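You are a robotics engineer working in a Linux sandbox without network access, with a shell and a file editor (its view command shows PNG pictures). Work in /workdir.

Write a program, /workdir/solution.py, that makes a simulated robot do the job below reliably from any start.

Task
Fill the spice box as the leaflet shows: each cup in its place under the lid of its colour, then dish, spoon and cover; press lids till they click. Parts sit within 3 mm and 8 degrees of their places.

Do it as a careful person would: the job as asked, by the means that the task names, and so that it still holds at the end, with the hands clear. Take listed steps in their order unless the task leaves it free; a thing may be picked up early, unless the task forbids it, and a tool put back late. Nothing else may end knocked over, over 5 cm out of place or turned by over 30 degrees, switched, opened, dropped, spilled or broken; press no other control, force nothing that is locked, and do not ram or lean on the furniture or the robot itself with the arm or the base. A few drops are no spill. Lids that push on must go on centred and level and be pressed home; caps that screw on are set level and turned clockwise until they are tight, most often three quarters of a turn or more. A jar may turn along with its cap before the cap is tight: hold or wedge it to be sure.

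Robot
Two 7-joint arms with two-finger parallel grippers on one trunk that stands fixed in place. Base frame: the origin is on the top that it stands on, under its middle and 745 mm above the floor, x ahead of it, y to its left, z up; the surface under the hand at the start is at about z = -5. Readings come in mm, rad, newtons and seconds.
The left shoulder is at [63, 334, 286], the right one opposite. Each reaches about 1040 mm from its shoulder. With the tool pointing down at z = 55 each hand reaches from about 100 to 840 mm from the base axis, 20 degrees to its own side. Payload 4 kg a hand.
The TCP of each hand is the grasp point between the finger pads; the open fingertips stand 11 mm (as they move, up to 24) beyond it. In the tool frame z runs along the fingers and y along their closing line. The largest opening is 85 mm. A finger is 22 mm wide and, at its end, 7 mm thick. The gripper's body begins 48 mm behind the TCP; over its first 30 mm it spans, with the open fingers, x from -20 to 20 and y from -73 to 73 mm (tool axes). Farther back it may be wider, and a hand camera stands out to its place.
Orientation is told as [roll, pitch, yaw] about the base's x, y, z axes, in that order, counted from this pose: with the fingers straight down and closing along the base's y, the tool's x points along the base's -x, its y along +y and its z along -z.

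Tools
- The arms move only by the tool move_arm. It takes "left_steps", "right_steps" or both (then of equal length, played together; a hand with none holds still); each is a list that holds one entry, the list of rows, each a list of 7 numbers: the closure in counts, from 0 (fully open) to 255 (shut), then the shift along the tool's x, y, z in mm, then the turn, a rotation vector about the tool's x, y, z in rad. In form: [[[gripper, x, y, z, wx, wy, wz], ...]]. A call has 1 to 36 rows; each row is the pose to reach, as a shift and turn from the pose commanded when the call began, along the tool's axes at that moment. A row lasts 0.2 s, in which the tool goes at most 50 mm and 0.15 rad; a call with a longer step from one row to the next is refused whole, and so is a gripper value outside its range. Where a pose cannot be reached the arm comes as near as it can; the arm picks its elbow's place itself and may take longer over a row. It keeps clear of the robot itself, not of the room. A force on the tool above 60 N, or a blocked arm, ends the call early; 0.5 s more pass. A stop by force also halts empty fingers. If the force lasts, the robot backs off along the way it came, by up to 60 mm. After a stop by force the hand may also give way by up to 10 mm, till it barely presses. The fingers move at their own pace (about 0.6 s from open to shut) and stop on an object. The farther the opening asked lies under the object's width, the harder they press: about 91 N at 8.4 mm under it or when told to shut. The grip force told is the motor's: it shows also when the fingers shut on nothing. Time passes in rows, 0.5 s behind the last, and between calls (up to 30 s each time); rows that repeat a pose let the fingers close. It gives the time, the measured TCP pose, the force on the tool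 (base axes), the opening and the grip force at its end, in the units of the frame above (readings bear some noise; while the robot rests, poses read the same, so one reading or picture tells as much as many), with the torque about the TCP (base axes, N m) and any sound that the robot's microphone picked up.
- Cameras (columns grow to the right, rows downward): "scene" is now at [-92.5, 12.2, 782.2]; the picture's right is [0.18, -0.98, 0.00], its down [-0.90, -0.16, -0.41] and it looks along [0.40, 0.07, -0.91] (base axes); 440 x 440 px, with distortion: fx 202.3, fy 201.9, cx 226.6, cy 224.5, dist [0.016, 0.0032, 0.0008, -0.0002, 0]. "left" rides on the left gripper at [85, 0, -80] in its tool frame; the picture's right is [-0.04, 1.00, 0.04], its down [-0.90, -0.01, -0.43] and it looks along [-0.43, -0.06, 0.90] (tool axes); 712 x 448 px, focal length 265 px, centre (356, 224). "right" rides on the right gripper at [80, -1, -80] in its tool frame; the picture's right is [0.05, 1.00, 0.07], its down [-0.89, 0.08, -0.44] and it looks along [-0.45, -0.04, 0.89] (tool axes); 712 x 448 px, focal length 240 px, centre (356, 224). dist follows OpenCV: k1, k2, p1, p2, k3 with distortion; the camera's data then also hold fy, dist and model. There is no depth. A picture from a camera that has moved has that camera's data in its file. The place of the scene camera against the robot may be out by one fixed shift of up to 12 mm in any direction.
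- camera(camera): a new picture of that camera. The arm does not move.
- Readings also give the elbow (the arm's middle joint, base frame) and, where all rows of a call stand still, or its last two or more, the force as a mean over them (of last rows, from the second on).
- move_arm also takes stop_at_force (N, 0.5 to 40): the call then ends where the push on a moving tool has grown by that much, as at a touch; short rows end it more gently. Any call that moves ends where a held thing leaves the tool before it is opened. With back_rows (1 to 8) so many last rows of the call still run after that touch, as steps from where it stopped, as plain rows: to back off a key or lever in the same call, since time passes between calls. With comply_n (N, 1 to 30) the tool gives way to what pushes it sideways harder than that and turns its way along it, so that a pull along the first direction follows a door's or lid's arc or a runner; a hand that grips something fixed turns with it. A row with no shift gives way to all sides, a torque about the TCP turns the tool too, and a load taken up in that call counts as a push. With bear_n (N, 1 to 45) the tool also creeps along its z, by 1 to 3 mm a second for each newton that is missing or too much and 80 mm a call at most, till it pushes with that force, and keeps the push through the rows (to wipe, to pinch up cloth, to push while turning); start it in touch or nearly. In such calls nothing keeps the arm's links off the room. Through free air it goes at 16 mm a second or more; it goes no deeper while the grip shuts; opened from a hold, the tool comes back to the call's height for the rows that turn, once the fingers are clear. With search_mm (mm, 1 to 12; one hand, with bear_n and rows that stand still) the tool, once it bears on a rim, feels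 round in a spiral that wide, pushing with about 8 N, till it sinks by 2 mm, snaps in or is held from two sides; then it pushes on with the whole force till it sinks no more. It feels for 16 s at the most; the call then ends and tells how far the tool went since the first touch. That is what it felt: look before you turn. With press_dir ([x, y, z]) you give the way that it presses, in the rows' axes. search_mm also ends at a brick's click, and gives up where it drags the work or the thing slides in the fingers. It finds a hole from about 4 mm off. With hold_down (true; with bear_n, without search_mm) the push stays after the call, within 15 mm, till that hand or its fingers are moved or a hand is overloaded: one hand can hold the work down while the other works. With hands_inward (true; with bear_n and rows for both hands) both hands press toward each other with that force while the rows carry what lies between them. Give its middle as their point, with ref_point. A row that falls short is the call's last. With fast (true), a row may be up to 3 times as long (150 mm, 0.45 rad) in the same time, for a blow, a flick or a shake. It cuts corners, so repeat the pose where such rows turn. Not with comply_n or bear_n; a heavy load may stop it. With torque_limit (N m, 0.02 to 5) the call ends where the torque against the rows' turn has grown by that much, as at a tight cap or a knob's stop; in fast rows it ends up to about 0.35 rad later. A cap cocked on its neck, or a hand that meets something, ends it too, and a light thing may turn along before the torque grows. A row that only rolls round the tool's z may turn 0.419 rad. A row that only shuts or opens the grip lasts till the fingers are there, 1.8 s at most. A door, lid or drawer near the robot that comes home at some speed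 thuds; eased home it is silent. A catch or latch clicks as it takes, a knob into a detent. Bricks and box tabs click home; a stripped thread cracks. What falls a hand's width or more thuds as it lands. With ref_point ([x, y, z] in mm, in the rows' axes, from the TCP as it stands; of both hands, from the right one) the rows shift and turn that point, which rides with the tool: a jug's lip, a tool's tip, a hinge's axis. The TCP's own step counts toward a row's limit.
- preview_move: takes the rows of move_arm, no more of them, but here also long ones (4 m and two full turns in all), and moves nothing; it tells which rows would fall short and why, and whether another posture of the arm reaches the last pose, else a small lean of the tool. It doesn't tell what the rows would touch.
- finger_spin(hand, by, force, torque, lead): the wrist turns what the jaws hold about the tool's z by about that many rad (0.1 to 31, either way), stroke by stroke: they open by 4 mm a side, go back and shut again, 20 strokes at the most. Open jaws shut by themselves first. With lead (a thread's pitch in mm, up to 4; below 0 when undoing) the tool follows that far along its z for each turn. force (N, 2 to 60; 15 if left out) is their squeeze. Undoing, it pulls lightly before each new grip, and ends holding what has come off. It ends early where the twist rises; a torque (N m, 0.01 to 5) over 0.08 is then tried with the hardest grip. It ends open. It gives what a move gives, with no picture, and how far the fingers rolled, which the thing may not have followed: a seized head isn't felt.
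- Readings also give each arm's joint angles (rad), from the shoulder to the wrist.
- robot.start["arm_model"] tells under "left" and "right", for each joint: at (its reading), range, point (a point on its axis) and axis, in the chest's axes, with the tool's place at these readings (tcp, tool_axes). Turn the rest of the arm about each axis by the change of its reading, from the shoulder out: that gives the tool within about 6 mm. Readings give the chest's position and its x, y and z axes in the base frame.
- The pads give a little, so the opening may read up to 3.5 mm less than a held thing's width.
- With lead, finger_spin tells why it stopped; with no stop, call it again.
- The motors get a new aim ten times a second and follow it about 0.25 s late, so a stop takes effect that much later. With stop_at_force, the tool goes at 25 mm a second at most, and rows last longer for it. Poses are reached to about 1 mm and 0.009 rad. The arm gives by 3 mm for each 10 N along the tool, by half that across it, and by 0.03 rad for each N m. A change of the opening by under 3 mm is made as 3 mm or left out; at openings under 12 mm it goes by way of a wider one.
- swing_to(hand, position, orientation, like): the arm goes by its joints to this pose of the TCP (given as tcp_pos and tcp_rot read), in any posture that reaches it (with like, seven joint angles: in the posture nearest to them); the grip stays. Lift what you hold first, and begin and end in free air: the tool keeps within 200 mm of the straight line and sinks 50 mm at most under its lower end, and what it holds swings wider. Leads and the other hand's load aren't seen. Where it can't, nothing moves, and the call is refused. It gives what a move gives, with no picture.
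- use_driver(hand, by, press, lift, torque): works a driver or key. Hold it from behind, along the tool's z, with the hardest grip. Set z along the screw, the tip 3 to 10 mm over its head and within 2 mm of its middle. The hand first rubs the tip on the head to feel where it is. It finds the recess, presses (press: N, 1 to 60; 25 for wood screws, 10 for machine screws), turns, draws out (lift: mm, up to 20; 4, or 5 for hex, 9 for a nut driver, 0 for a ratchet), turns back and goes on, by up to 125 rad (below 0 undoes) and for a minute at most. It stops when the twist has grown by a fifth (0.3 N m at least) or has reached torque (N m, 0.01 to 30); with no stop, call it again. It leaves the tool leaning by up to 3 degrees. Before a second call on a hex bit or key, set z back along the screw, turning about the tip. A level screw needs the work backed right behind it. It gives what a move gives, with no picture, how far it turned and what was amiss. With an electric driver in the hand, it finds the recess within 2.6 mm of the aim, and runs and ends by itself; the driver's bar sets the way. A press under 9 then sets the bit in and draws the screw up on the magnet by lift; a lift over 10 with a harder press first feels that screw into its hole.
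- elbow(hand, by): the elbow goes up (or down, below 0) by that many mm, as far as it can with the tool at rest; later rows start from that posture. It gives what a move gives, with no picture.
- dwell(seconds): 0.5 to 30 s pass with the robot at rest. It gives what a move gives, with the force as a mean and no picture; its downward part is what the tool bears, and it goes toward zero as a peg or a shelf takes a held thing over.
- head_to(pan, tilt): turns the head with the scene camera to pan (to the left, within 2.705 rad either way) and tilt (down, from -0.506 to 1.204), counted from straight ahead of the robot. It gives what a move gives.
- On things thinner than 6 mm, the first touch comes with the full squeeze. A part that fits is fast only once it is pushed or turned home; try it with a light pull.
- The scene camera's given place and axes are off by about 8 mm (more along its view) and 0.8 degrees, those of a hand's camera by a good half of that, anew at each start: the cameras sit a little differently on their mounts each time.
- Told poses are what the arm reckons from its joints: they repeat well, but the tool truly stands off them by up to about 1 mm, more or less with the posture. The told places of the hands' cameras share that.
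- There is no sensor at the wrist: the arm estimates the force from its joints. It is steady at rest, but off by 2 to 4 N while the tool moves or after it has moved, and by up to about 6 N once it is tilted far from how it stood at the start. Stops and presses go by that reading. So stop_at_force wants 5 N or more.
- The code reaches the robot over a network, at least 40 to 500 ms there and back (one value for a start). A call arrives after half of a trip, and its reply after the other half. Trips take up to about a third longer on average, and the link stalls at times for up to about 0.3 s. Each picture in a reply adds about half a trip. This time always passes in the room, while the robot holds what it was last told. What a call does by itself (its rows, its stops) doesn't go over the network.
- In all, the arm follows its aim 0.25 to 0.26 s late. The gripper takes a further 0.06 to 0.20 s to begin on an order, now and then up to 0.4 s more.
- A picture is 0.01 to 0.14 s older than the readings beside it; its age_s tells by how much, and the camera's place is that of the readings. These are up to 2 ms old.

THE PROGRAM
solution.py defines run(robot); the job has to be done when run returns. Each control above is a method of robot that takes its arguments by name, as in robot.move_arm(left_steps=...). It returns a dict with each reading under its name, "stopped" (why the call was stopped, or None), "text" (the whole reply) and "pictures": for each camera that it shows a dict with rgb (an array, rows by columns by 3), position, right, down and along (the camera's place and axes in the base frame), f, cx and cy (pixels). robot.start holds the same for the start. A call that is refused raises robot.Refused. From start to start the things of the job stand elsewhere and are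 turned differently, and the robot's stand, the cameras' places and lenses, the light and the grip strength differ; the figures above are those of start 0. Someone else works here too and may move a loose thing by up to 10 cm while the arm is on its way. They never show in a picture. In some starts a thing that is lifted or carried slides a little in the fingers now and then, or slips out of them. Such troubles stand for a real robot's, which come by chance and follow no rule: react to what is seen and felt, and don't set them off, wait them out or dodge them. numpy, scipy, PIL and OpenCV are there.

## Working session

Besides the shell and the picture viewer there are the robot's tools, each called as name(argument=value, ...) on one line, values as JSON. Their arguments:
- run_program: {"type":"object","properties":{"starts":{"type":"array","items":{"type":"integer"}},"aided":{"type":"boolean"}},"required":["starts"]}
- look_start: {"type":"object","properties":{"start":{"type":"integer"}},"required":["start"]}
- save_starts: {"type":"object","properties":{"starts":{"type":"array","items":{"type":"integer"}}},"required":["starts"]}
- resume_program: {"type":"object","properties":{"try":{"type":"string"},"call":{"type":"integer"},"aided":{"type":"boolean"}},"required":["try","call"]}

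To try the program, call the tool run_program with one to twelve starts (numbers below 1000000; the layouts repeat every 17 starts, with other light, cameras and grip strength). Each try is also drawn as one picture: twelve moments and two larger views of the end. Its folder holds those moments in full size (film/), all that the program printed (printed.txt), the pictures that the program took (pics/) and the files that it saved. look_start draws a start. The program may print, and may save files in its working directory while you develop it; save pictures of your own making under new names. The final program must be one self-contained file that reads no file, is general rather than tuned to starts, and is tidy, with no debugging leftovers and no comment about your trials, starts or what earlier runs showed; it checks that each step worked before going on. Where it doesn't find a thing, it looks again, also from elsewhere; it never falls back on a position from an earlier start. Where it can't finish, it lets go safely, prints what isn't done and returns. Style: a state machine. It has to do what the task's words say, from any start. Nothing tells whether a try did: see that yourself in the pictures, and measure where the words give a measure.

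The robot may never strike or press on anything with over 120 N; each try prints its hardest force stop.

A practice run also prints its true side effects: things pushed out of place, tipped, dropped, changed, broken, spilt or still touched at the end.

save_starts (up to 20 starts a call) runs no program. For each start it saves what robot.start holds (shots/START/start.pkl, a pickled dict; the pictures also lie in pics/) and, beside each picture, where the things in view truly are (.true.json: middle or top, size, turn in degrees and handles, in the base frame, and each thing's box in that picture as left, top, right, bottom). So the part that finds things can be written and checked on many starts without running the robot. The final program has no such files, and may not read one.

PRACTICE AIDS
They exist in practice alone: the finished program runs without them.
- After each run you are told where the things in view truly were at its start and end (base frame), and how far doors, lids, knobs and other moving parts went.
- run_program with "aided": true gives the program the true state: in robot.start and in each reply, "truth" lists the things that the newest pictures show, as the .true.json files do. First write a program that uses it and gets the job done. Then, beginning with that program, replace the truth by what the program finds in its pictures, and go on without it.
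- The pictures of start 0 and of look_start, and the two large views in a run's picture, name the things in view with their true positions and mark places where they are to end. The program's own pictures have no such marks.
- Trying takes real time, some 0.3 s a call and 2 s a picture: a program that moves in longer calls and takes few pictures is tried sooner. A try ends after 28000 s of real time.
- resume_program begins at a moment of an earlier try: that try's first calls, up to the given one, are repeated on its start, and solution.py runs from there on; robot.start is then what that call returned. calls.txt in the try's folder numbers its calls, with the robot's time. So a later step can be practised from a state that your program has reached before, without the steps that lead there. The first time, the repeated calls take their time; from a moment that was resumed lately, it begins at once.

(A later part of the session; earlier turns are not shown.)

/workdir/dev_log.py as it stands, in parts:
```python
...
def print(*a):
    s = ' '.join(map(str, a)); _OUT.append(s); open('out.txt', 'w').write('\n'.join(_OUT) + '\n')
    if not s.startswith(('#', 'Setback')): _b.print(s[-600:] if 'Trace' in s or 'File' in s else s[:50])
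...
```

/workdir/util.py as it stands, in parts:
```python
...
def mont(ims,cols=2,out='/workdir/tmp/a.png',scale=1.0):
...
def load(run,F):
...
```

View /workdir/runs/040_start100010/film.png

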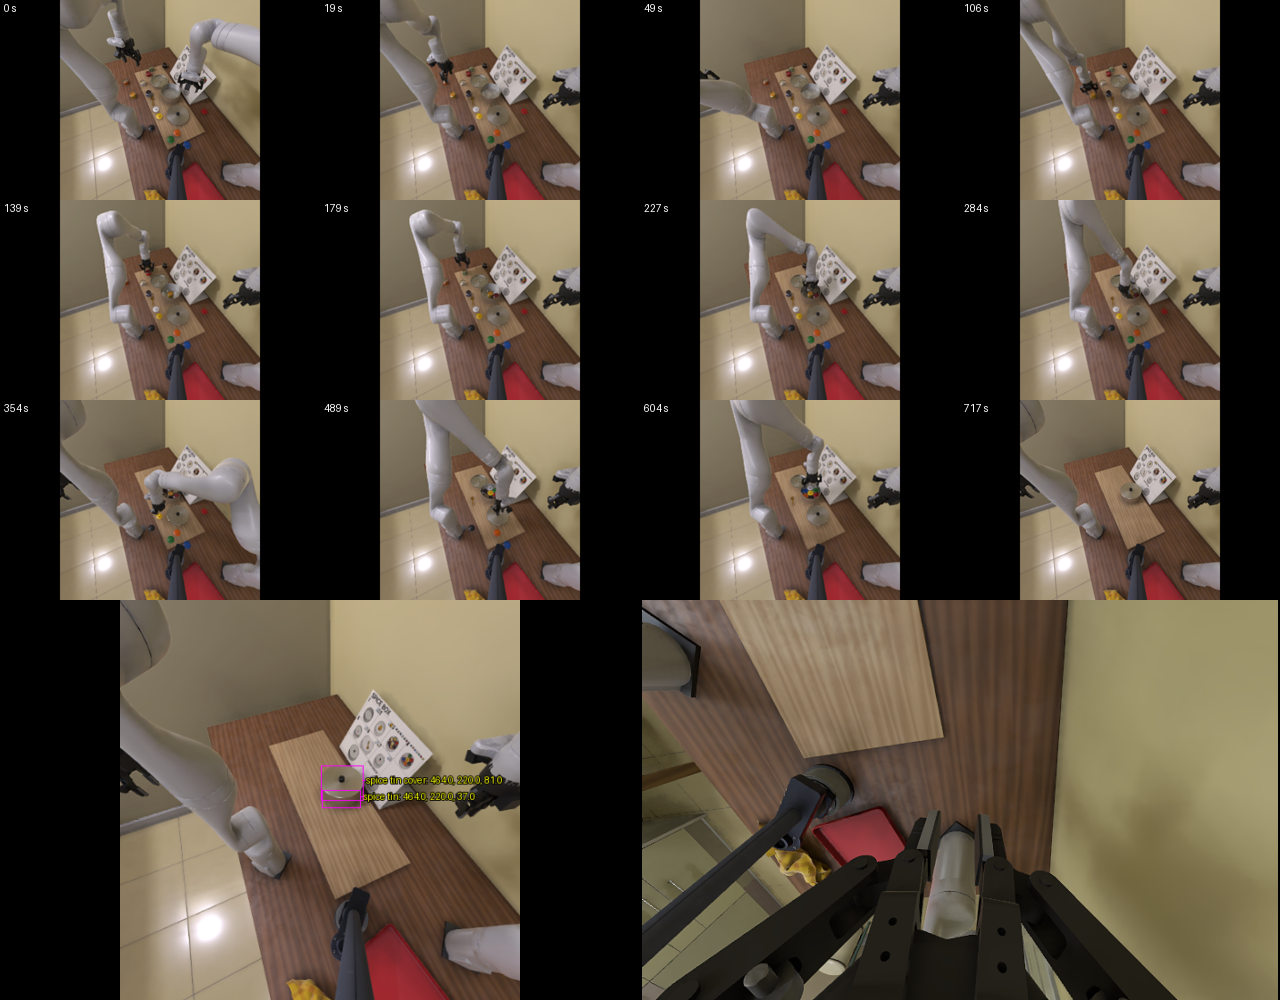

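```bash
cd /workdir && sed -n 2025,2065p solution.py; python3 -c "
from util import mont
d='runs/040_start100010/pics/'
mont([d+n for n in ['060_left.png','069_left.png','075_left.png','079_left.png']],2,out='tmp/leaf10.png')"
```

```text
            white = paper_white(leaflet, [view])
            in_sight = view.sees(leaflet.place(circle(36, 0, 24)[:, :3] + (*drawing, 0)))[1].all()
            if in_sight and white is not None and (reading := read(leaflet, view, white)):
                return reading
        raise Setback("the leaflet can't be read")

    def read_leaflet(self):
        """Reads where each colour belongs, and which way the spoon is to point."""
        self.bench.bearings = self.study(DRAWN_LIDS, read_ring) | self.study(DRAWN_SPOON, read_spoon)
        self.bench.turn_places(bearing(self.bench.leaflet.frame[:3, 0]))
        return self.choose

    def look_round(self, point, distance):
        """Views of a point from two sides, which change from setback to setback."""
        rolls = wrap(np.array([-1.0, 1.0]) + 0.8 * self.setbacks)
        return [view for roll in rolls if (view := self.pilot.look_at(point, distance, roll=roll))]

    def search_box(self):
        """Finds the box again."""
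        self.bench.find_box(self.look_round(self.bench.tin.centre, 300))
        if self.bench.box_lost:
            raise Setback("the box is not to be seen")
        return self.choose

    def sought(self):
        return [name for name in self.bench.missing() if name not in self.not_found]

    def search(self):
        """Looks for the missing parts round where they were last: on the top, then on what stands there."""
        bench = self.bench
        for name in self.sought():
            if name in bench.last_seen and name not in bench.parts:
                x, y, _ = apply(inverse(bench.board.frame), bench.last_seen[name])
                views = self.look_round(apply(bench.board.frame, (x, y, 20)), 290)
                for level in (-4, 12, 26, 40, 58, 74):
                    if views and name not in bench.parts:
                        bench.take_stock(views, bench.plan_of((x - 230, x + 230), (y - 230, y + 230), level), True)
        return self.search_widely if self.sought() else self.choose

    def search_widely(self):
        """Looks for the missing parts all over the bench, then along its ends; less strictly after each failure."""
```

View /workdir/tmp/leaf10.png

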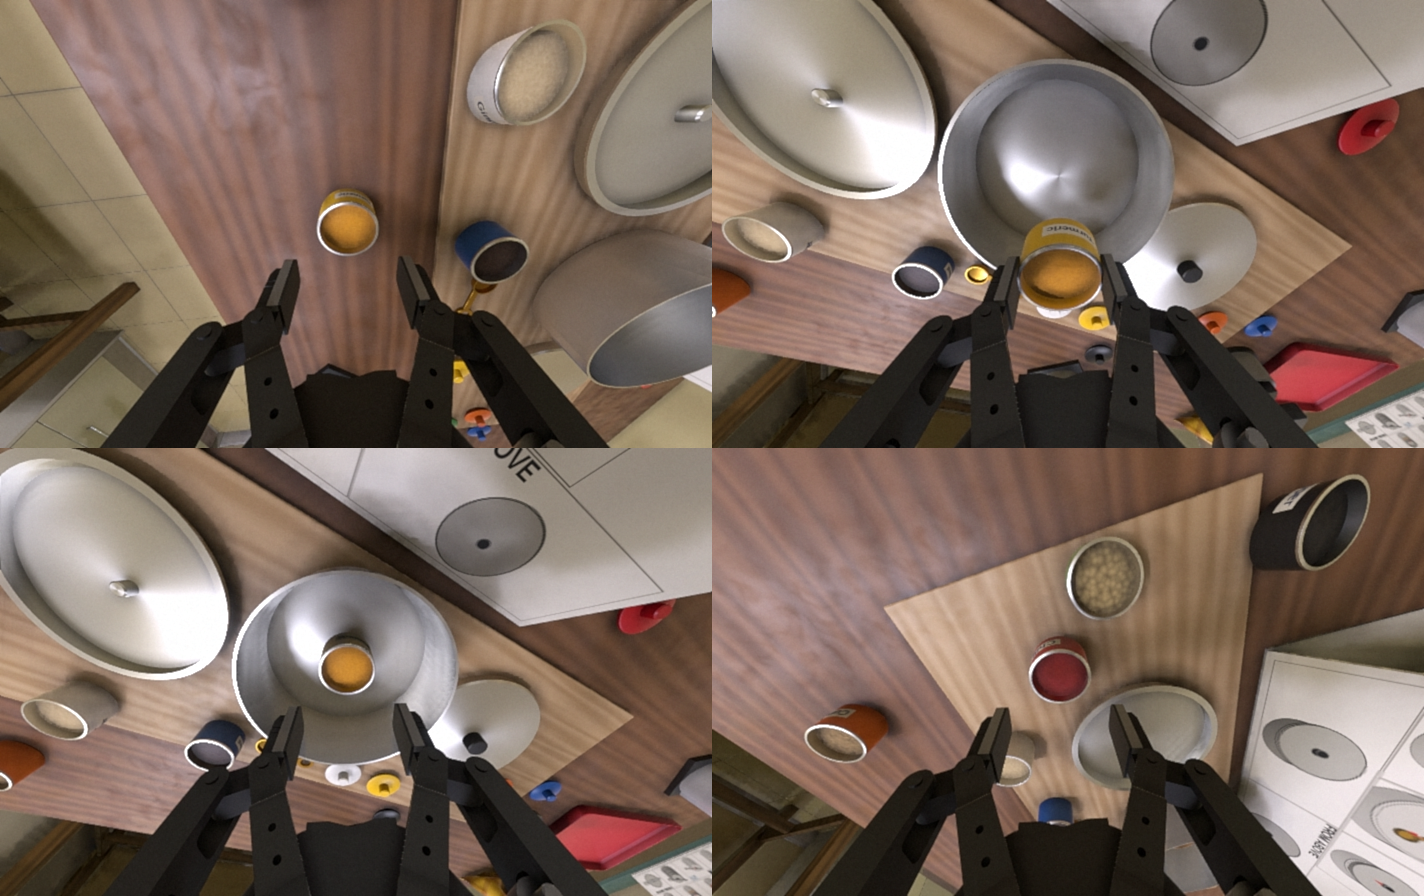

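```bash
cd /workdir && sed -n 2012,2030p solution.py; python3 -c "
from util import mont
d='runs/040_start100010/pics/'
mont([d+n for n in ['041_right.png','045_right.png','048_right.png','052_right.png']],2,out='tmp/leaf10.png')"
```

```text
    def calibrate(self, pairs, reaches):
        """Fits parts to views together with the scale of the set and the seats of the hands' cameras."""
        fit(pairs + self.pad_views * 3, reaches, [self.bench.size] + [arm.mount for arm in self.rig.arms])

    def study(self, drawing, read):
        """Reads a drawing from the newest view; if that fails, from views that are aimed at it."""
        leaflet = self.bench.leaflet
        for distance in (None, 300, 240):
            if distance:
                aimed = self.pilot.look_at(leaflet.place((*drawing, 0)), distance, -leaflet.frame[:3, 2])
                self.views += filter(None, [aimed])
            view = self.views[-1]
            fit([(leaflet, seen) for seen in self.views[:2] + [view] * 3], (4, 2, 1.4))
            white = paper_white(leaflet, [view])
            in_sight = view.sees(leaflet.place(circle(36, 0, 24)[:, :3] + (*drawing, 0)))[1].all()
            if in_sight and white is not None and (reading := read(leaflet, view, white)):
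                return reading
        raise Setback("the leaflet can't be read")
```

View /workdir/tmp/leaf10.png

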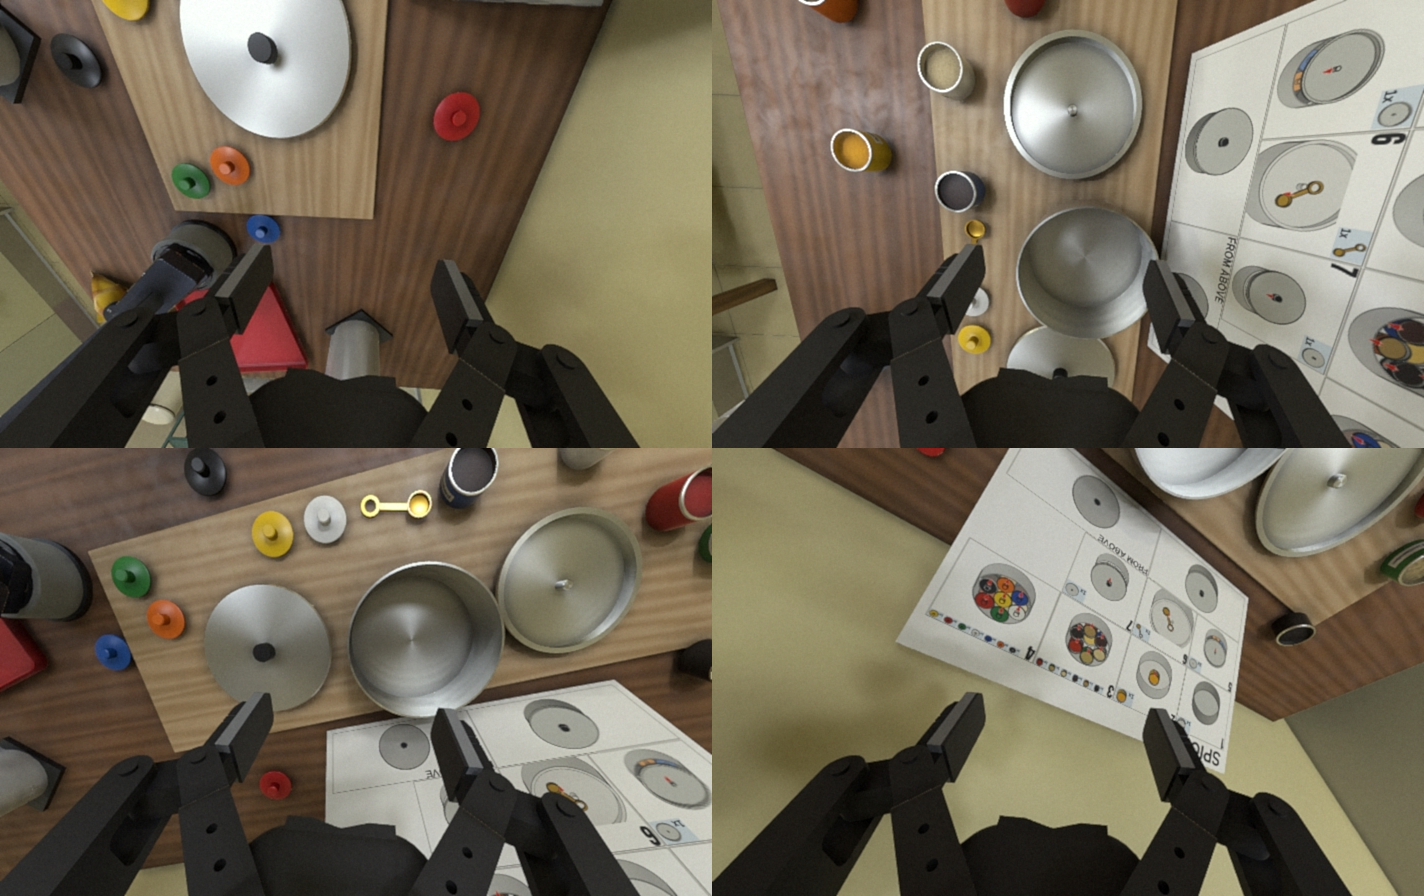

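```bash
cd /workdir; cat build.sh; ls; ls runs | sed 's/_start.*//' | uniq -c | tr '\n' ' '; ls runs/*/log.pkl | wc -l; python3 -c "
import json
d=json.load(open('shots/100010/pics/000_scene.true.json')); print(d.keys())
for k,v in d.items():
    if k!='things': print(k,v)
print([t['name'] for t in d['things']])"; nproc
```

```text
#!/bin/sh
cd /workdir; cat src/[a-y]_*.py > full.py
__pycache__
build.sh
cs.py
dev_log.py
dev_res.py
dev_steep.py
exp1.py
exp2.py
exp3.py
exp4.py
exp5.py
full.py
lib0.py
mkres.py
pics
rt.py
runs
sab.sh
shots
show.py
sm.sh
solution.py
src
start0
t1.py
t10.py
t11.py
t12.py
t13.py
t14.py
t15.py
t16.py
t17.py
t18.py
t19.py
t19.sh
t2.py
t20.py
t21.py
t22.py
t23.py
t24.py
t25.py
t26.py
t27.py
t28.py
t29.py
t3.py
t30.py
t31.py
t32.py
t33.py
t34.py
t35.py
t36.py
t37.py
t38.py
t39.py
t4.py
t40.py
t41.py
t42.py
t43.py
t44.py
t45.py
t46.py
t47.py
t48.py
t49.py
t5.py
t50.py
t51.py
t6.py
t7.py
t8.py
t9.py
tl.py
tmp
util.py
      1 002       1 003       1 005       1 006       1 007       2 008       1 009       3 010       1 011       2 012      12 013       6 014       1 015       4 016       1 017       4 018       4 019       3 020       6 021      12 022       3 023       3 024       8 025      11 026       3 027       4 028      12 029       2 030      12 031      12 032      12 033       3 034      12 035      12 036       1 038      12 039      12 040 154
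dict_keys(['time_s', 'things'])
time_s 0.0
['spice tin', 'yellow turmeric cup', 'red chilli cup', 'green coriander cup', 'white ginger cup', 'blue mustard cup', 'orange cumin cup', 'black pepper cup', 'inner dish', 'brass spice spoon', 'yellow cup lid', 'red cup lid', 'green cup lid', 'white cup lid', 'blue cup lid', 'orange cup lid']
2
```

```bash
cd /workdir && sed -n 138,322p solution.py; sed -n 734,800p solution.py
```

```text
# ---------------------------------------------------------------- pictures and outline fitting

class Estimate:
    """Numbers to be fitted, with what is expected of them and how far they may stray from that."""

    def __init__(self, values, spread):
        self.values = np.array(values, float)
        self.expected = self.values.copy()
        self.spread = np.array(spread, float)


class View:
    """A picture, freed of lens distortion, with its camera."""

    def __init__(self, picture, mount, tool=None):
        self.focal = np.array([picture["f"], picture.get("fy") or picture["f"]], float)
        self.centre = np.array([picture["cx"], picture["cy"]], float) - 0.5
        self.rgb = np.ascontiguousarray(picture["rgb"][..., :3])
        valid = np.full(self.rgb.shape[:2], 255, np.uint8)
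        if picture.get("dist") is not None:
            lens = np.array([[self.focal[0], 0, self.centre[0]], [0, self.focal[1], self.centre[1]], [0, 0, 1]])
            self.rgb, valid = (cv2.undistort(x, lens, np.asarray(picture["dist"], float)) for x in (self.rgb, valid))
        self.smooth = cv2.GaussianBlur(self.rgb.astype(np.float32), (0, 0), 0.6)
        axes = np.column_stack([picture["right"], picture["down"], picture["along"]])
        self.told = pose(picture["position"], turn(turn_of(axes)))
        self.mount = mount
        self.tool = tool
        self.screens = {}
        self.sight = np.float32(1e4) * (cv2.erode(valid, np.ones((7, 7)), borderValue=0) == 255)

    @property
    def pose(self):
        """The camera's pose, corrected by how it sits on its mount."""
        return self.told @ pose(self.mount.values[:3], turn(self.mount.values[3:]))

    @property
    def eye(self):
        return apply(self.told, self.mount.values[:3])

    def grain(self):
        return cv2.GaussianBlur(grain(self.smooth), (0, 0), 1.3)

    def project(self, points):
        local = apply(inverse(self.pose), points)
        depth = local[..., 2:]
        return np.where(depth > 5, local[..., :2] / np.maximum(depth, 5) * self.focal + self.centre, -1e4)

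    def sees(self, points, owner=None):
        """The pixels of these points, and which of them are in sight. Those of a part may be hidden by other parts."""
        pixels = self.project(points)
        sight = sample(self.sight, pixels, cv2.INTER_NEAREST, cv2.BORDER_CONSTANT)
        shown = sight > np.linalg.norm(points - self.eye, axis=-1)
        if isinstance(owner, Part):
            shown &= ~hidden(points, self.eye, [drum for name, drum in self.screens.items() if name != owner.name])
        return pixels, shown

    def colours(self, points, owner=None):
        """The colours of those points that are in sight."""
        pixels, shown = self.sees(points, owner)
        return sample(self.smooth, pixels)[shown]

    def hide_solid(self, points):
        """Ends the sight where the convex body spanned by these points stands before the lens."""
        pixels = self.project(points)
        pixels = pixels[np.abs(pixels).max(axis=1) < 5e3]
        if len(pixels) >= 3:
            hull = cv2.convexHull(np.round(pixels).astype(np.int32))
            cv2.fillConvexPoly(self.sight, hull, 0)
            cv2.polylines(self.sight, [hull], True, 0, 7)

    def hide_rods(self, rods):
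        """Ends the sight at these rods."""
        rows, columns = self.sight.shape
        grid = np.dstack(np.meshgrid(np.arange(1.5, columns, 4), np.arange(1.5, rows, 4)))
        rays = unit(np.dstack([(grid - self.centre) / self.focal, np.ones(grid.shape[:2])])) @ self.pose[:3, :3].T
        sight = np.full(rays.shape[:2], 1e4, np.float32)
        for rod in rods:
            for centre in rod.beads()[:, :3] - self.eye:
                along = rays @ centre
                hit = (along > 0) & (centre @ centre - along ** 2 < rod.radius ** 2)
                sight[hit] = np.minimum(sight[hit], along[hit])
        np.minimum(self.sight, cv2.resize(sight, (columns, rows), interpolation=cv2.INTER_NEAREST), out=self.sight)


def sample(image, pixels, mode=cv2.INTER_LINEAR, border=cv2.BORDER_REPLICATE):
    shape = pixels.shape[:-1] + image.shape[2:]
    if pixels.size == 0:
        return np.zeros(shape, image.dtype)
    grid = np.clip(pixels, -2e4, 2e4).astype(np.float32).reshape(-1, pixels.shape[-2], 2)
    return cv2.remap(image, grid, None, mode, borderMode=border).reshape(shape)


def grain(image):
    """The direction of a picture's edges as the cosine and sine of twice their normal's angle; weak edges fade."""
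    tone = np.log(image + 25)
    gx, gy = cv2.Sobel(tone, cv2.CV_32F, 1, 0) / 8, cv2.Sobel(tone, cv2.CV_32F, 0, 1) / 8
    xx, yy, xy = (np.sum(product, axis=2) for product in (gx * gx, gy * gy, gx * gy))
    return np.dstack([xx - yy, 2 * xy]) / (xx + yy + 0.05 ** 2)[..., None]


def level_grid(frame, xs, ys, z=0.0):
    """Points of a plane of a frame, as rows (ys) by columns (xs)."""
    gx, gy = np.meshgrid(xs, ys)
    return apply(frame, np.dstack([gx, gy, np.full(gx.shape, float(z))]))


class Edges:
    """For each point of a shape's outline that a view shows, the likeliest edge within reach (mm)."""

    def __init__(self, shape, view, reach):
        curve = shape.outline(view)
        placed = shape.place(curve[:, :3], view)
        pixels, shown = view.sees(placed, shape)
        self.reach = reach = max(1.5, reach * view.focal[0] / np.linalg.norm(placed.mean(axis=0) - view.eye))
        self.share = shown.mean()
        curve, pixels = curve[shown], pixels[shown]
        self.points = curve[:, :3]
        along = unit(view.project(shape.place(self.points + 0.2 * curve[:, 3:6], view)) - pixels)
        self.normals = along[:, ::-1] * [1, -1]
        steps = np.arange(-np.ceil(2 * reach) - 11, np.ceil(2 * reach) + 12) / 2
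        lines = pixels[:, None] + steps[:, None] * self.normals[:, None]
        before, mid, after = (sample(view.smooth, lines + k * along[:, None], cv2.INTER_CUBIC) for k in (-1, 0, 1))
        profile = (before + mid + after) / 3
        level = profile.mean(axis=(1, 2))[:, None] + 25
        change = profile[:, 2:] - profile[:, :-2]
        slope = np.linalg.norm(change, axis=2) / level
        crosswise = np.linalg.norm(after - before, axis=2)[:, 2:-2] / 2 / level
        low, top, high = slope[:, :-2], slope[:, 1:-1], slope[:, 2:]
        offsets = steps[2:-2] + 0.25 * (high - low) / np.maximum(2 * top - low - high, 1e-6)
        texture = 0.025 + 2 * np.percentile(slope, 35, axis=1, keepdims=True) if len(slope) else 0
        strength = (top > low) * (top >= high) * (top ** 2 / (top ** 2 + 4 * crosswise ** 2 + texture ** 2)) ** 2
        strength *= change.sum(axis=2)[:, 1:-1] * curve[:, 6:] >= 0
        best = np.argmax(strength * np.exp(-np.minimum((offsets / reach) ** 2, 50) * 1.5), axis=1)
        rows = np.arange(len(best))
        self.strength = strength[rows, best]
        self.offsets = np.where(self.strength > 0, offsets[rows, best], 0)
        self.pixels = pixels

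    @property
    def support(self):
        """How much of the outline in sight lies on a clear edge, from 0 to 1."""
        return float(np.sum(self.strength * np.exp(-(self.offsets / self.reach) ** 2)) / max(len(self.points), 1))


def fit(pairs, reaches=(4, 3, 2, 1.4, 1, 1), shared=()):
    """Adjusts shapes, and any estimates that they share, till their outlines lie on edges; pairs are (shape, view)."""
    blocks = list(dict.fromkeys([shape for shape, _ in pairs] + list(shared)))
    free = {block: np.flatnonzero(block.spread > 0) for block in blocks}
    ends = np.cumsum([len(free[block]) for block in blocks])
    columns = {block: np.arange(end - len(free[block]), end) for block, end in zip(blocks, ends)}
    for reach in reaches if pairs else ():
        normal = np.eye(ends[-1])
        pull = np.concatenate([(b.expected - b.values)[free[b]] / b.spread[free[b]] for b in blocks])
        for shape, view in pairs:
            edges = Edges(shape, view, reach)
            if len(edges.points) < 6:
                continue
            used = [shape, *shared]
            slopes = []
            for block in used:
                for i in free[block]:
                    block.values[i] += 1e-3 * block.spread[i]
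                    moved = view.project(shape.place(edges.points, view)) - edges.pixels
                    block.values[i] -= 1e-3 * block.spread[i]
                    slopes.append((moved * edges.normals).sum(axis=1) * 1e3)
            slopes = np.array(slopes)
            weights = edges.strength / (1 + (2.5 * edges.offsets / edges.reach) ** 2)
            at = np.concatenate([columns[block] for block in used])
            normal[np.ix_(at, at)] += (slopes * weights) @ slopes.T
            pull[at] += (slopes * weights) @ edges.offsets
        step = np.linalg.solve(normal, pull)
        for block in blocks:
            block.values[free[block]] += step[columns[block]] * block.spread[free[block]]


def support(shape, views, least_share=0.3):
    """How well the views that show the shape bear it out, from 0 to 1."""
    found = [e for e in (Edges(shape, view, 1) for view in views) if e.share >= least_share]
    return sum(e.support * e.share for e in found) / sum(e.share for e in found) if found else 0.0


# ---------------------------------------------------------------- shapes
# A curve has a row for each of its points: the point, its tangent, and a sign that tells
# whether the picture is brighter (1) or darker (-1) on its left as seen from above, or either (0).
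# ---------------------------------------------------------------- finding things

def find_board(view):
    """The light rectangle of the board on the darker top, and how clear it is."""
    cell, band = 6.0, 3
    xs, ys = np.arange(-150, 900, cell), np.arange(-1000, 1000, cell)
    half_x, half_y = (int(size / 2 / cell) for size in BOARD_SIZE[::-1])
    tone = np.log(view.smooth.mean(axis=2) + 10)
    best = (-1.0, None)
    for facing in np.radians(np.arange(-80, 81, 2)):
        points = level_grid(pose(rotation=turn(UP * facing)), xs, ys)
        pixels, shown = view.sees(points)
        plan = cv2.blur(sample(tone, pixels), (3, 3))
        total = 0
        for axis, half, length in ((1, half_x, half_y), (0, half_y, half_x)):
            rise = np.clip(np.roll(plan, -band, axis) - np.roll(plan, band, axis), -0.3, 0.3) / 0.3
            rise *= np.roll(shown, -band, axis) & np.roll(shown, band, axis)
            rise = cv2.blur(rise, (1, 2 * length) if axis else (2 * length, 1))
            total = total + (np.roll(rise, half, axis) - np.roll(rise, -half, axis)) * (0.3 if axis else 0.2)
        total *= np.linalg.norm(points, axis=2) < 750
        at = np.unravel_index(np.argmax(total), total.shape)
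        if total[at] > best[0]:
            best = (float(total[at]), Board(*points[at][:2], facing))
    fit([(best[1], view)], (24, 20, 16, 12, 8, 6))
    return best[1], best[0]


def best_fit(trials, views, reaches):
    """Fits each of these shapes; gives the one that the views bear out best, after its support."""
    for shape in trials:
        fit([(shape, view) for view in views], reaches)
    return max(((support(shape, views, 0.1), shape) for shape in trials), key=lambda pair: pair[0])


def refine_board(board, height, views):
    """The board as the hands' views show it: first its long edges are tried further in and out, then each end."""
    for ahead, aside, longer in ((1, 0, 0), (0, 0.5, 1), (0, -0.5, 1)):
        trials = [Board(*apply(board.frame, (by * ahead, by * aside, 0))[:2], board.values[3], height,
                        board.values[5] + by * longer) for by in (-44, -22, 0, 22, 44)]
        _, board = best_fit(trials, views, (18, 12, 7, 3))
    return board


def find_leaflet(board, views):
    """The sheet that stands behind the board."""
    trials = [Leaflet(apply(board.frame, (board.values[4] / 2 + 22, aside, 0)), board.values[3])
              for aside in range(-156, 157, 12)]
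    return best_fit(trials, views, (14, 10, 6, 4, 2))


def seat_camera(pads, view):
    """Corrects a hand camera's mount till the open finger pads lie where its picture shows them."""
    mount = view.mount
    shifts = np.mgrid[-15:16:1.0, -15:16:1.5, -26:27:2.0].reshape(3, -1).T
    local = [apply(inverse(view.told) @ view.tool, pads.edges[:, :3] + step * pads.edges[:, 3:6]) - shifts[:, None]
             for step in (0, 0.2)]
    pixels, ahead = (points[..., :2] / points[..., 2:] * view.focal + view.centre for points in local)
    angles = 2 * np.arctan2(*(ahead - pixels).T[::-1]).T
    seen = sample(view.grain, pixels)
    results = []
    for shift in shifts[np.argsort(np.sum(seen[..., 0] * np.cos(angles) + seen[..., 1] * np.sin(angles), axis=1))[:15]]:
        mount.values[:] = (*shift, 0, 0, 0)
        fit([(pads, view)], (1.5, 1.2, 0.8, 0.6, 0.6), [mount])
        results.append((Edges(pads, view, 0.5).support, tuple(mount.values)))
    quality, mount.values[:] = max(results)
    return quality
```

```bash
cd /workdir && sed -n 1930,2013p solution.py; sed -n 1370,1400p solution.py; sed -n 1572,1615p solution.py; grep -n "def look_at" -A42 solution.py
```

```text
        self.transfer = self.hold = self.seat = None
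        self.drop = 0.0
        self.not_found = set()
        self.setbacks = self.tries = 0
        self.nudges = Counter()
        self.cups_measured = False

    def run(self):
        state = self.prepare
        while state:
            try:
                state = state()
            except (Setback, self.rig.robot.Refused) as trouble:
                print(f"Setback in {state.__name__}: {trouble}")
                self.setbacks += 1
                state = self.recover if self.setbacks < MOST_SETBACKS + 2 * MOST_TRIES else self.report

    @property
    def arm(self):
        return self.transfer.arm

    @property
    def part(self):
        return self.transfer.part

    # -------- getting to know the bench

    def prepare(self):
        """Finds how the hands' cameras sit and where the board lies, and clears the arms away."""
        board, clearness = find_board(self.rig.look())
        if clearness < 0.3:
            self.rig.call("head_to", pan=(0.0, 0.5, -0.5)[self.setbacks % 3], tilt=1.0)
            raise Setback("the board is not to be seen")
        self.bench = Bench(board)
        self.pilot = Pilot(self.rig, self.bench)
        self.planner = Planner(self.pilot)
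        for arm in self.rig.arms:
            picture = self.rig.robot.start["pictures"][arm.side]
            self.pad_views.append((Pads(arm.read("width")), View(picture, arm.mount, arm.pose)))
            seat_camera(*self.pad_views[-1])
            self.views.append(arm.look(picture))
            self.pilot.choose_home(arm)
        return self.survey

    def tour(self, spots):
        """Views from above of these spots of the board's frame, closer after setbacks, and of the board's middle."""
        frame, views = self.bench.board.frame, []
        for arm in self.rig.arms:
            for spot in apply(frame, [(x, y, 0) for x, y in spots]):
                if flat_distance(spot, arm.shoulder) < flat_distance(spot, self.rig.other(arm).shoulder):
                    views.append(self.pilot.look_at(spot, 330 - 5 * self.setbacks, arms=[arm]))
            for roll, y in ((-1.3, 90), (1.3, -90)):
                views.append(self.pilot.look_at(apply(frame, (20, y, 30)), 300, arms=[arm], roll=roll))
        return [view for view in views if view]

    def survey(self):
        """Looks over the bench, and finds the tin, the scale of the set, and the leaflet."""
        bench, frame = self.bench, self.bench.board.frame
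        self.views = views = self.views[:2] + self.tour(SURVEY_SPOTS)
        ahead = self.pilot.look_at(apply(frame, (290, -30, 160)), 290, frame[:3, :3] @ [0.75, 0, -0.66])
        tin = gauge_tin(bench.board, bench.size, views)
        self.calibrate([(tin, view) for view in best_views(tin, views, 9)], (8, 6, 5, 4, 3, 3, 2, 2, 1.4, 1))
        if support(tin, best_views(tin, views)) < Tin.LEAST_SUPPORT:
            raise Setback("the tin is not to be seen")
        board = refine_board(bench.board, tin.centre[2] - Tin.FOOT * tin.scale, views)
        views += filter(None, [ahead])
        clearness, leaflet = find_leaflet(board, views[:2] + views[-2:])
        whites = {arm.mount: paper_white(leaflet, [view for view in views if view.mount is arm.mount])
                  for arm in self.rig.arms}
        if clearness < 0.4 or any(white is None for white in whites.values()):
            raise Setback("the leaflet is not to be seen")
        bench.board, bench.leaflet, bench.whites, bench.parts = board, leaflet, whites, {"tin": tin}
        for _ in range(2):
            bench.take_stock(views, bench.plan_of(*SURVEY_REGION))
            self.calibrate([(part, view) for part in bench.parts.values() for view in best_views(part, views, 6)],
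                           (2, 1.4, 1, 1))
        for part in bench.parts.values():
            if part is not tin:
                bench.settle(part)
        bench.learn_colours()
        return self.read_leaflet

    def calibrate(self, pairs, reaches):
        """Fits parts to views together with the scale of the set and the seats of the hands' cameras."""
        return bounds * bounded + self.ground() + [Box(self.leaflet.frame, (*-sheet, -300), (*sheet, 4))] + parts

    def steps(self):
        """The names of the parts to be fitted, step by step; within a step their order is free."""
        ring = sorted((c for c in COLOURS if self.bearings.get(c) is not None), key=self.bearings.get)
        middle = [c for c in COLOURS if c not in ring]
        return [[f"{c} cup" for c in middle], [f"{c} cup" for c in ring], [f"{c} lid" for c in middle + ring],
                ["dish"], ["spoon"], ["cover"]]

    def undone(self):
        steps = [[name for name in step if name not in self.fitted] for step in self.steps()]
        return [step for step in steps if step]

    def missing(self):
        return [name for step in self.undone() for name in step if name not in self.parts]

    def slot(self, colour):
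        """Where the middle of the rim of that colour's cup belongs."""
        angle = self.bearings[colour]
        return self.tin.place((0 if angle is None else Tin.RING * heading(angle)) + UP * (Cup.FOOT - Tin.FLOOR))

    def place_of(self, part):
        """The pose in which a part belongs."""
        if isinstance(part, Cup):
            return pose(self.slot(part.colour))
        below, rise = {Lid: (f"{part.colour} cup", Lid.DISC), Dish: ("tin", Dish.FLANGE),
                       Spoon: ("dish", Spoon.FOOT - Dish.FLOOR), Cover: ("dish", Cover.DISC)}[type(part)]
        return pose(self.parts[below].centre + UP * rise * part.scale, turn(UP * self.bearings.get(part.name, 0.0)))

    def aim_for(self, part):
        """Its place; for a cup, moved a little to where the wall and the other cups leave it most room."""
    def move_box(self, shift, angle=0.0):
        """Shifts the box with all that is fitted, and turns that round the tin's axis."""
        motion = pose(self.tin.centre + shift, turn(UP * angle)) @ pose(-self.tin.centre)
        for name in ["tin"] + self.fitted:
            self.parts[name].frame = motion @ self.parts[name].frame
        self.turn_places(angle)

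    def turn_places(self, angle):
        self.bearings = {name: None if way is None else way + angle for name, way in self.bearings.items()}

    def cup_tops(self):
        """What is seen of each cup in the open tin: its lid if it has one, else itself."""
        tops = {self.parts[name].colour: self.parts[name] for name in self.fitted}
        return [] if None in tops else list(tops.values())

    def cup_error(self, top):
        return (top.centre - self.slot(top.colour)) * [1, 1, 0]

    def follow_ring(self):
        """Turns the places round the tin's axis to where the ring of cups stands."""
        turns = [wrap(bearing(top.centre - self.tin.centre) - self.bearings[top.colour])
                 for top in self.cup_tops() if self.bearings[top.colour] is not None]
        self.turn_places(np.mean(turns or 0))

    def confirm_box(self, view):
        """Refits the box, and the open cups in it, with a new view; tells whether that shows it where it was."""
        top = self.box_top.at(self.box_top.frame)
        top.spread = np.array([5, 5, 0.1, 0, 0, 0])
        fit([(top, view)], (4, 3, 2, 1.4, 1, 1))
        self.box_lost = support(top, [view], 0.07) < 0.25
        if not self.box_lost:
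            self.move_box(top.centre - self.box_top.centre)
            for cup in self.cup_tops():
                if isinstance(cup, Cup):
                    refit_level(cup, [view])
        return not self.box_lost

    def find_box(self, views):
        """Looks for the box round where it was, and how the cups in it are turned; tells whether it is found."""
        top, span = self.box_top, np.arange(-260, 260, 2)
        plan = level_grid(pose(top.centre), span, span)
        for view in views:
            view.screens = {}
        hints = [top.at(pose(point)) for _, point, _ in sightings(top, plan_grains(views, plan), plan, 2)]
1767:    def look_at(self, target, distance, direction=-UP, arms=None, roll=None):
1768-        """A hand's view of a point, or None if neither hand gets one."""
1769-        options = [(cost + flat_distance(target, arm.shoulder) / 600, arm, tool) for arm in arms or self.rig.arms
1770-                   for cost, tool in self.vantages(arm, target, distance, direction, roll)]
1771-        for _, arm, tool in sorted(options, key=lambda option: option[0]):
1772-            if self.margin(arm, [tool], arm.hand_beads(FULL_OPENING), self.solids(arm)) > 15:
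1773-                arm.opening = FULL_OPENING
1774-                if self.travel(arm, tool):
1775-                    return self.bench.note(arm.look())
1776-        return None
1777-
1778-
1779-# ---------------------------------------------------------------- planning a transfer
1780-
1781-Stance = namedtuple("Stance", "cost tool drop", defaults=[0.0])
1782-Transfer = namedtuple("Transfer", "part arm grip pick put drop fitting cost")
1783-
1784-
1785-def cheapest(options):
1786-    return min(options, key=lambda option: option.cost, default=None)
1787-
1788-
1789-def backed_off(tool, by):
1790-    """A pose drawn back as nearly upward as the planes of the pads allow."""
1791-    return shifted(tool, by * unit(UP - tool[:3, 1] * tool[2, 1]))
1792-
1793-
1794-def aligned(frame, part):
1795-    """The part's pose; for a round one, turned about its axis to lie nearest to the given frame."""
1796-    axes = turn_between(frame[:3, 2], part.frame[:3, 2]) @ frame[:3, :3]
1797-    return pose(part.centre, axes) if part.ROUND else part.frame
1798-
1799-
1800-class Planner:
1801-    """Chooses the arm, the grip and the poses for moving a part: to its place, or else to a free spot on the way."""
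1802-
1803-    def __init__(self, pilot):
1804-        self.pilot, self.bench, self.arms = pilot, pilot.bench, pilot.rig.arms
1805-        self.failed = []
1806-
1807-    def failures_at(self, tool):
1808-        return sum(flat_distance(tool[:3, 3], bad[:3, 3]) < 20 and angle_between(tool, bad) < 0.5
1809-                   for bad in self.failed)
```

```bash
cd /workdir && ls src; wc -l src/*; cat rt.py; echo ------; cat dev_log.py; echo ------; cat src/z_*.py 2>/dev/null | head -120; sed -n 40,80p util.py; grep -ln "read_spoon" t*.py src/*
```

```text
a_head.py
b_geom.py
c_vision.py
d_shapes.py
e_find.py
f_body.py
g_arm.py
h_bench.py
i_pilot.py
j_plan.py
k_job.py
    55 src/a_head.py
    80 src/b_geom.py
   182 src/c_vision.py
   414 src/d_shapes.py
   260 src/e_find.py
   118 src/f_body.py
   212 src/g_arm.py
   317 src/h_bench.py
   138 src/i_pilot.py
   142 src/j_plan.py
   452 src/k_job.py
  2370 total
from util import *
import full as F, sys
np.set_printoptions(precision=1)
def why(job,arm,goal):
    P=job.pilot; hand=np.concatenate([arm.hand_beads(arm.opening),arm.load]); sol=P.solids(arm,other_at_home=False)
    print('from',arm.to_polar(arm.aim),'to',arm.to_polar(goal),'ends',P.margin(arm,[arm.aim],hand,sol),P.margin(arm,[goal],hand,sol),'twist',arm.twist)
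    m=P.margin
    def mm(a,tools,h,s):
        r=m(a,tools,h,s)
        if len(tools)>2:
            k=int(np.argmin([m(a,[t],h,s) for t in tools])); B=P.body(a,tools[k],h); j=int(np.argmin([F.clearance(B,[x]) for x in s])); i=np.argmin(s[j].distance(B[:,:3])-B[:,3])
            print('  margin',round(r,1),k,len(tools),type(s[j]).__name__,j-len(s),getattr(s[j],'a',''),'bead',B[i])
        return r
    P.margin=mm; r=P.route(arm,goal); P.margin=m; print('route',r and len(r))
run,n,name=sys.argv[1],int(sys.argv[2]),sys.argv[3]
job,b,view,L=restore(run,n,F,name); t=job.transfer
if name=='carry': why(job,t.arm,job.planner.overlook(t.put,job.part.at(t.put@job.hold.frame)))
else: t.arm.opening=t.grip.opening; why(job,t.arm,F.backed_off(t.pick,F.HOVER))
for x in L[n+1:n+3]: print(x[0],x[2].get('text','')[:200] if x[0]=='preview_move' else '')
------


import pickle as _pk, time as _time, traceback as _tb
class _Logged:
    def __init__(s, robot):
        s._r = robot; s.start = robot.start; s.Refused = robot.Refused; s.log = [('start', {}, s._slim(robot.start))]; s.truth = {}; s._t(robot.start)
    def _slim(s, r):
        r = dict(r)
        if r.get('pictures'): r['pictures'] = {c: {**p, 'rgb': cv2.imencode('.png', p['rgb'])[1]} for c, p in r['pictures'].items()}
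        return r
    def _t(s, r):
        for t in r.get('truth') or []: s.truth[t['name']] = t
    def __getattr__(s, n):
        f = getattr(s._r, n)
        def g(**kw):
            try: r = f(**kw)
            except s.Refused as e:
                s.log.append((n, kw, {'refused': str(e)})); print('REFUSED', n, str(e)[:200]); raise
            s.log.append((n, kw, s._slim(r))); s._t(r); return r
        return g
_run = run
def run(robot):
    global ROBOT
    ROBOT = r = _Logged(robot)
    try: _run(r)
    except Exception: print(_tb.format_exc()[-1500:])
    finally: _pk.dump(r.log, open('log.pkl', 'wb')); _pk.dump(_SN, open('snap.pkl', 'wb'))
np.set_printoptions(suppress=True, precision=1, linewidth=200)
def _true(part):
    for n, t in ROBOT.truth.items():
        w = n.split()
        if (w[0] + ' ' + w[-1] if w[-1] in ('cup', 'lid') else w[-1]) == part.name: return t
def _err(part):
    t = _true(part)
    return t and ((part.place([29.5, 0, 1.2]) if type(part) is Spoon else part.place([0, 0, (part.TOP - part.FOOT) / 2])) - t['centre'], round(np.degrees(tilt_of(part.frame))), t['tilt'])
def _fmt(e): return '' if not e else f'err{e[0]} tilt {e[1]}/{e[2]}'
def _wrap(name):
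    f = getattr(Job, name)
    def g(self):
        n0 = len(ROBOT.log) - 1
        _snap(self, name, n0)
        try: return f(self)
        finally:
            try:
                t = self.transfer; x = ''
                if name == 'choose' and t: x = f'{t.part.name} {t.arm.side} risk {t.grip.risk:.1f} w {t.grip.width:.1f} drop {t.drop} cost {t.cost:.1f} {"" if t.fitting else "RELAY"}'
                if name in ('approach', 'inspect'): x = _fmt(_err(t.part)) + f' sup {support(t.part, t.part.views[:1]):.2f}'
                if name == 'inspect': x += f' off {t.part.centre - self.bench.place_of(t.part)[:3, 3]}'
                if name == 'grasp': x = f'width {t.arm.read("width")} f {t.arm.read("finger_force")}'
                if name == 'sight' and self.hold: x = f'hold {self.hold.values * [1, 1, 57, 57]} q {_Q[0]:.2f} held {_fmt(_err(t.part.at(t.arm.pose @ self.hold.frame)))} tin {_fmt(_err(self.bench.tin))}'
                if name in ('measure_cups', 'nudge'): x = ' '.join(p.colour[:3] + str(self.bench.cup_error(p)[:2]) for p in self.bench.cup_tops())
                if name in ('set_down', 'press'): x = f'dz {t.arm.pose[:3, 3] - self.seat[:3, 3]} F {t.arm.read("ft_force")} {self.rig.sounds}'
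                if name in ('survey', 'search'): x = f's {self.bench.tin.scale:.3f} n {len(self.bench.parts)}'
                if name not in ('carry', 'release', 'line_up'): print(f'#{n0} {self.rig.readings["time_s"]:.0f}s {name} {x}')
            except Exception as e: print('dbg', name, repr(e))
    g.__name__ = name; setattr(Job, name, g)
for _n in 'survey search search_widely rethink lay_down search_box sight measure_cups nudge choose approach grasp carry line_up set_down press release inspect recover'.split(): _wrap(_n)
import builtins as _b
_OUT = []
def print(*a):
    s = ' '.join(map(str, a)); _OUT.append(s); open('out.txt', 'w').write('\n'.join(_OUT) + '\n')
    if not s.startswith(('#', 'Setback')): _b.print(s[-600:] if 'Trace' in s or 'File' in s else s[:50])
_Q = [0]; _fh = fit_hold
def fit_hold(h, v):
    _Q[0] = _fh(h, v); return _Q[0]
_SN = []
def _snap(j, name, n):
    b, A, t = j.bench, j.rig.arms, j.transfer
    if b and b.leaflet: _SN.append(copy.deepcopy(dict(n=n, name=name, board=b.board.values, leaflet=b.leaflet.values, size=b.size.values, whites=[b.whites[a.mount] for a in A], bearings=b.bearings,
        parts={k: (type(p).__name__, p.colour, p.frame) for k, p in b.parts.items()}, last=b.last_seen, fitted=b.fitted, arms=[(a.mount.values, a.home, a.aim, a.opening, a.load) for a in A], failed=j.planner.failed,
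        transfer=t and (type(t.part).__name__, t.part.colour, t.part.frame, A.index(t.arm), t.grip.__dict__, *t[3:]), hold=j.hold and j.hold.values)))
_mc = Job.measure_cups
def _mc2(self):
    r = _mc(self); b = self.bench; t0 = _true(b.tin)
    if t0: print('# true_off', ' '.join(str(round(float(np.linalg.norm((np.array(_true(p)['centre']) - t0['centre'] - b.slot(p.colour) + b.tin.centre)[:2])), 1)) for p in b.cup_tops() if _true(p)))
    return r
_mc2.__name__ = 'measure_cups'; Job.measure_cups = _mc2
------
    if w[-1] in('cup','lid'): return w[0]+' '+w[-1]
    return w[-1]
def crop(F,v,shape,size=260,pad=1.25,draw=True):
    c=shape.outline(v); px,sh=v.sees(shape.place(c[:,:3],v)); lo,hi=px.min(0),px.max(0); m=(lo+hi)/2; k=size/(pad*(hi-lo).max())
    im=cv2.warpAffine(v.rgb[...,::-1],np.array([[k,0,size/2-k*m[0]],[0,k,size/2-k*m[1]]]),(size,size),flags=cv2.INTER_CUBIC)
    if draw:
        for p in px[sh]: cv2.circle(im,tuple(np.round((p-m)*k+size/2).astype(int)),1,(255,0,255),-1)
    return im
def true_centre(F,n,t,s):
    K={'cup':F.Cup,'lid':F.Lid,'tin':F.Tin,'dish':F.Dish,'cover':F.Cover,'spoon':F.Spoon}.get(n.split()[-1])
    return K, (np.array(t['centre'])+[0,0,(K.FOOT-K.TOP)/2*s] if K else None)
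def surveyed(run,F):
    L,rig,views,pads,T=load(run,F)
    rig.readings=L[0][2]; board,q=F.find_board(rig.look(L[0][2]['pictures']['scene']))
    job=F.Job.__new__(F.Job); job.rig=rig; job.bench=b=F.Bench(board); job.pilot=F.Pilot(rig,b); job.planner=F.Planner(job.pilot); job.pad_views=pads
    for a in rig.arms: job.pilot.choose_home(a)
    job.views=views[:2]; job.tour=lambda s:views[2:-1]; job.pilot.look_at=lambda *a,**k:views[-1]; job.setbacks=0
    job.survey(); job.read_leaflet(); T={**truth(int(run.split('start')[1])),**T}
    return job,b,views,T
def sub(path, old, new):
    s=open(path).read(); assert s.count(old)==1,(path,old,s.count(old)); open(path,'w').write(s.replace(old,new))
def restore(run,n,F,name=None):
    import types
    L=log(run); S=[s for s in pickle.load(open(f'/workdir/runs/{run}/snap.pkl','rb')) if s['n']<=n and name in (None,s['name'])][-1]
    job=F.Job(types.SimpleNamespace(start=L[0][2])); rig=job.rig
    b=job.bench=F.Bench(F.Board(0,0,0)); b.board.values[:]=S['board']; b.leaflet=F.Leaflet((0,0,0),0); b.leaflet.values[:]=S['leaflet']; b.size.values[:]=S['size']
    b.bearings,b.last_seen,b.fitted=S['bearings'],S['last'],S['fitted']
    mk=lambda K,c,f: getattr(F,K)(b.size,colour=c).at(f)
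    b.parts={k:mk(*v) for k,v in S['parts'].items()}
    for a,w,v in zip(rig.arms,S['whites'],S['arms']): a.mount.values[:],a.home,a.aim,a.opening,a.load=v; b.whites[a.mount]=w
    job.pilot=F.Pilot(rig,b); job.planner=F.Planner(job.pilot); job.planner.failed=S['failed']; t=S['transfer']
    if t:
        g=F.Grip.__new__(F.Grip); g.__dict__={'most_slope':0.45,'taking':t[4]['tool'],'swivels':t[0]=='Spoon' and t[4]['width']>15,**t[4]}; p=mk(*t[:3]); job.transfer=F.Transfer(b.parts.get(p.name,p),rig.arms[t[3]],g,*t[5:])
        if S['hold'] is not None: job.hold=F.Hold(job.part,g,S['hold'][:3])
    def at(i): rig.readings=[r for _,_,r in L[:i+1] if 'left_tcp_pos' in r][-1]
    def view(i):
        while not L[i][2].get('pictures'): i+=1
        at(i); (c,p),=L[i][2]['pictures'].items(); v=b.note(rig.arms[c=='right'].look(p)); v.truth={short(t['name']):t for t in L[i][2].get('truth') or []}; v.i=i; at(n); return v
    at(n); return job,b,view,L
def between(path,a,b,new):
    s=open(path).read(); i=s.index(a); j=s.index(b,i) if b else len(s); open(path,'w').write(s[:i]+new+s[j:])
t13.py
src/e_find.py
src/k_job.py
```

```bash
cd /workdir && for d in runs/039_* runs/035_*; do echo "== $d $(grep -i -m2 'bearing\|leaflet' $d/printed.txt | cut -c1-260 | tr '\n' ' ')"; done; ls runs/039_start80015; head -30 runs/039_start80015/printed.txt | cut -c1-200
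```

```text
== runs/039_start80002 
== runs/039_start80003 
== runs/039_start80004 
== runs/039_start80005 
== runs/039_start80006 
== runs/039_start80008 
== runs/039_start80011 
== runs/039_start80012 
== runs/039_start80013 
== runs/039_start80015 
== runs/039_start80016 
== runs/039_start80018 
== runs/035_start50001 
== runs/035_start50002 
== runs/035_start50003 
== runs/035_start50004 
== runs/035_start50005 
== runs/035_start50006 
== runs/035_start50007 
== runs/035_start50008 
== runs/035_start50009 
== runs/035_start50010 
== runs/035_start50011 
== runs/035_start50012 
calls.txt
film
film.png
log.pkl
out.txt
pics
printed.txt
snap.pkl
solution.py
The spice box is filled and closed.
```

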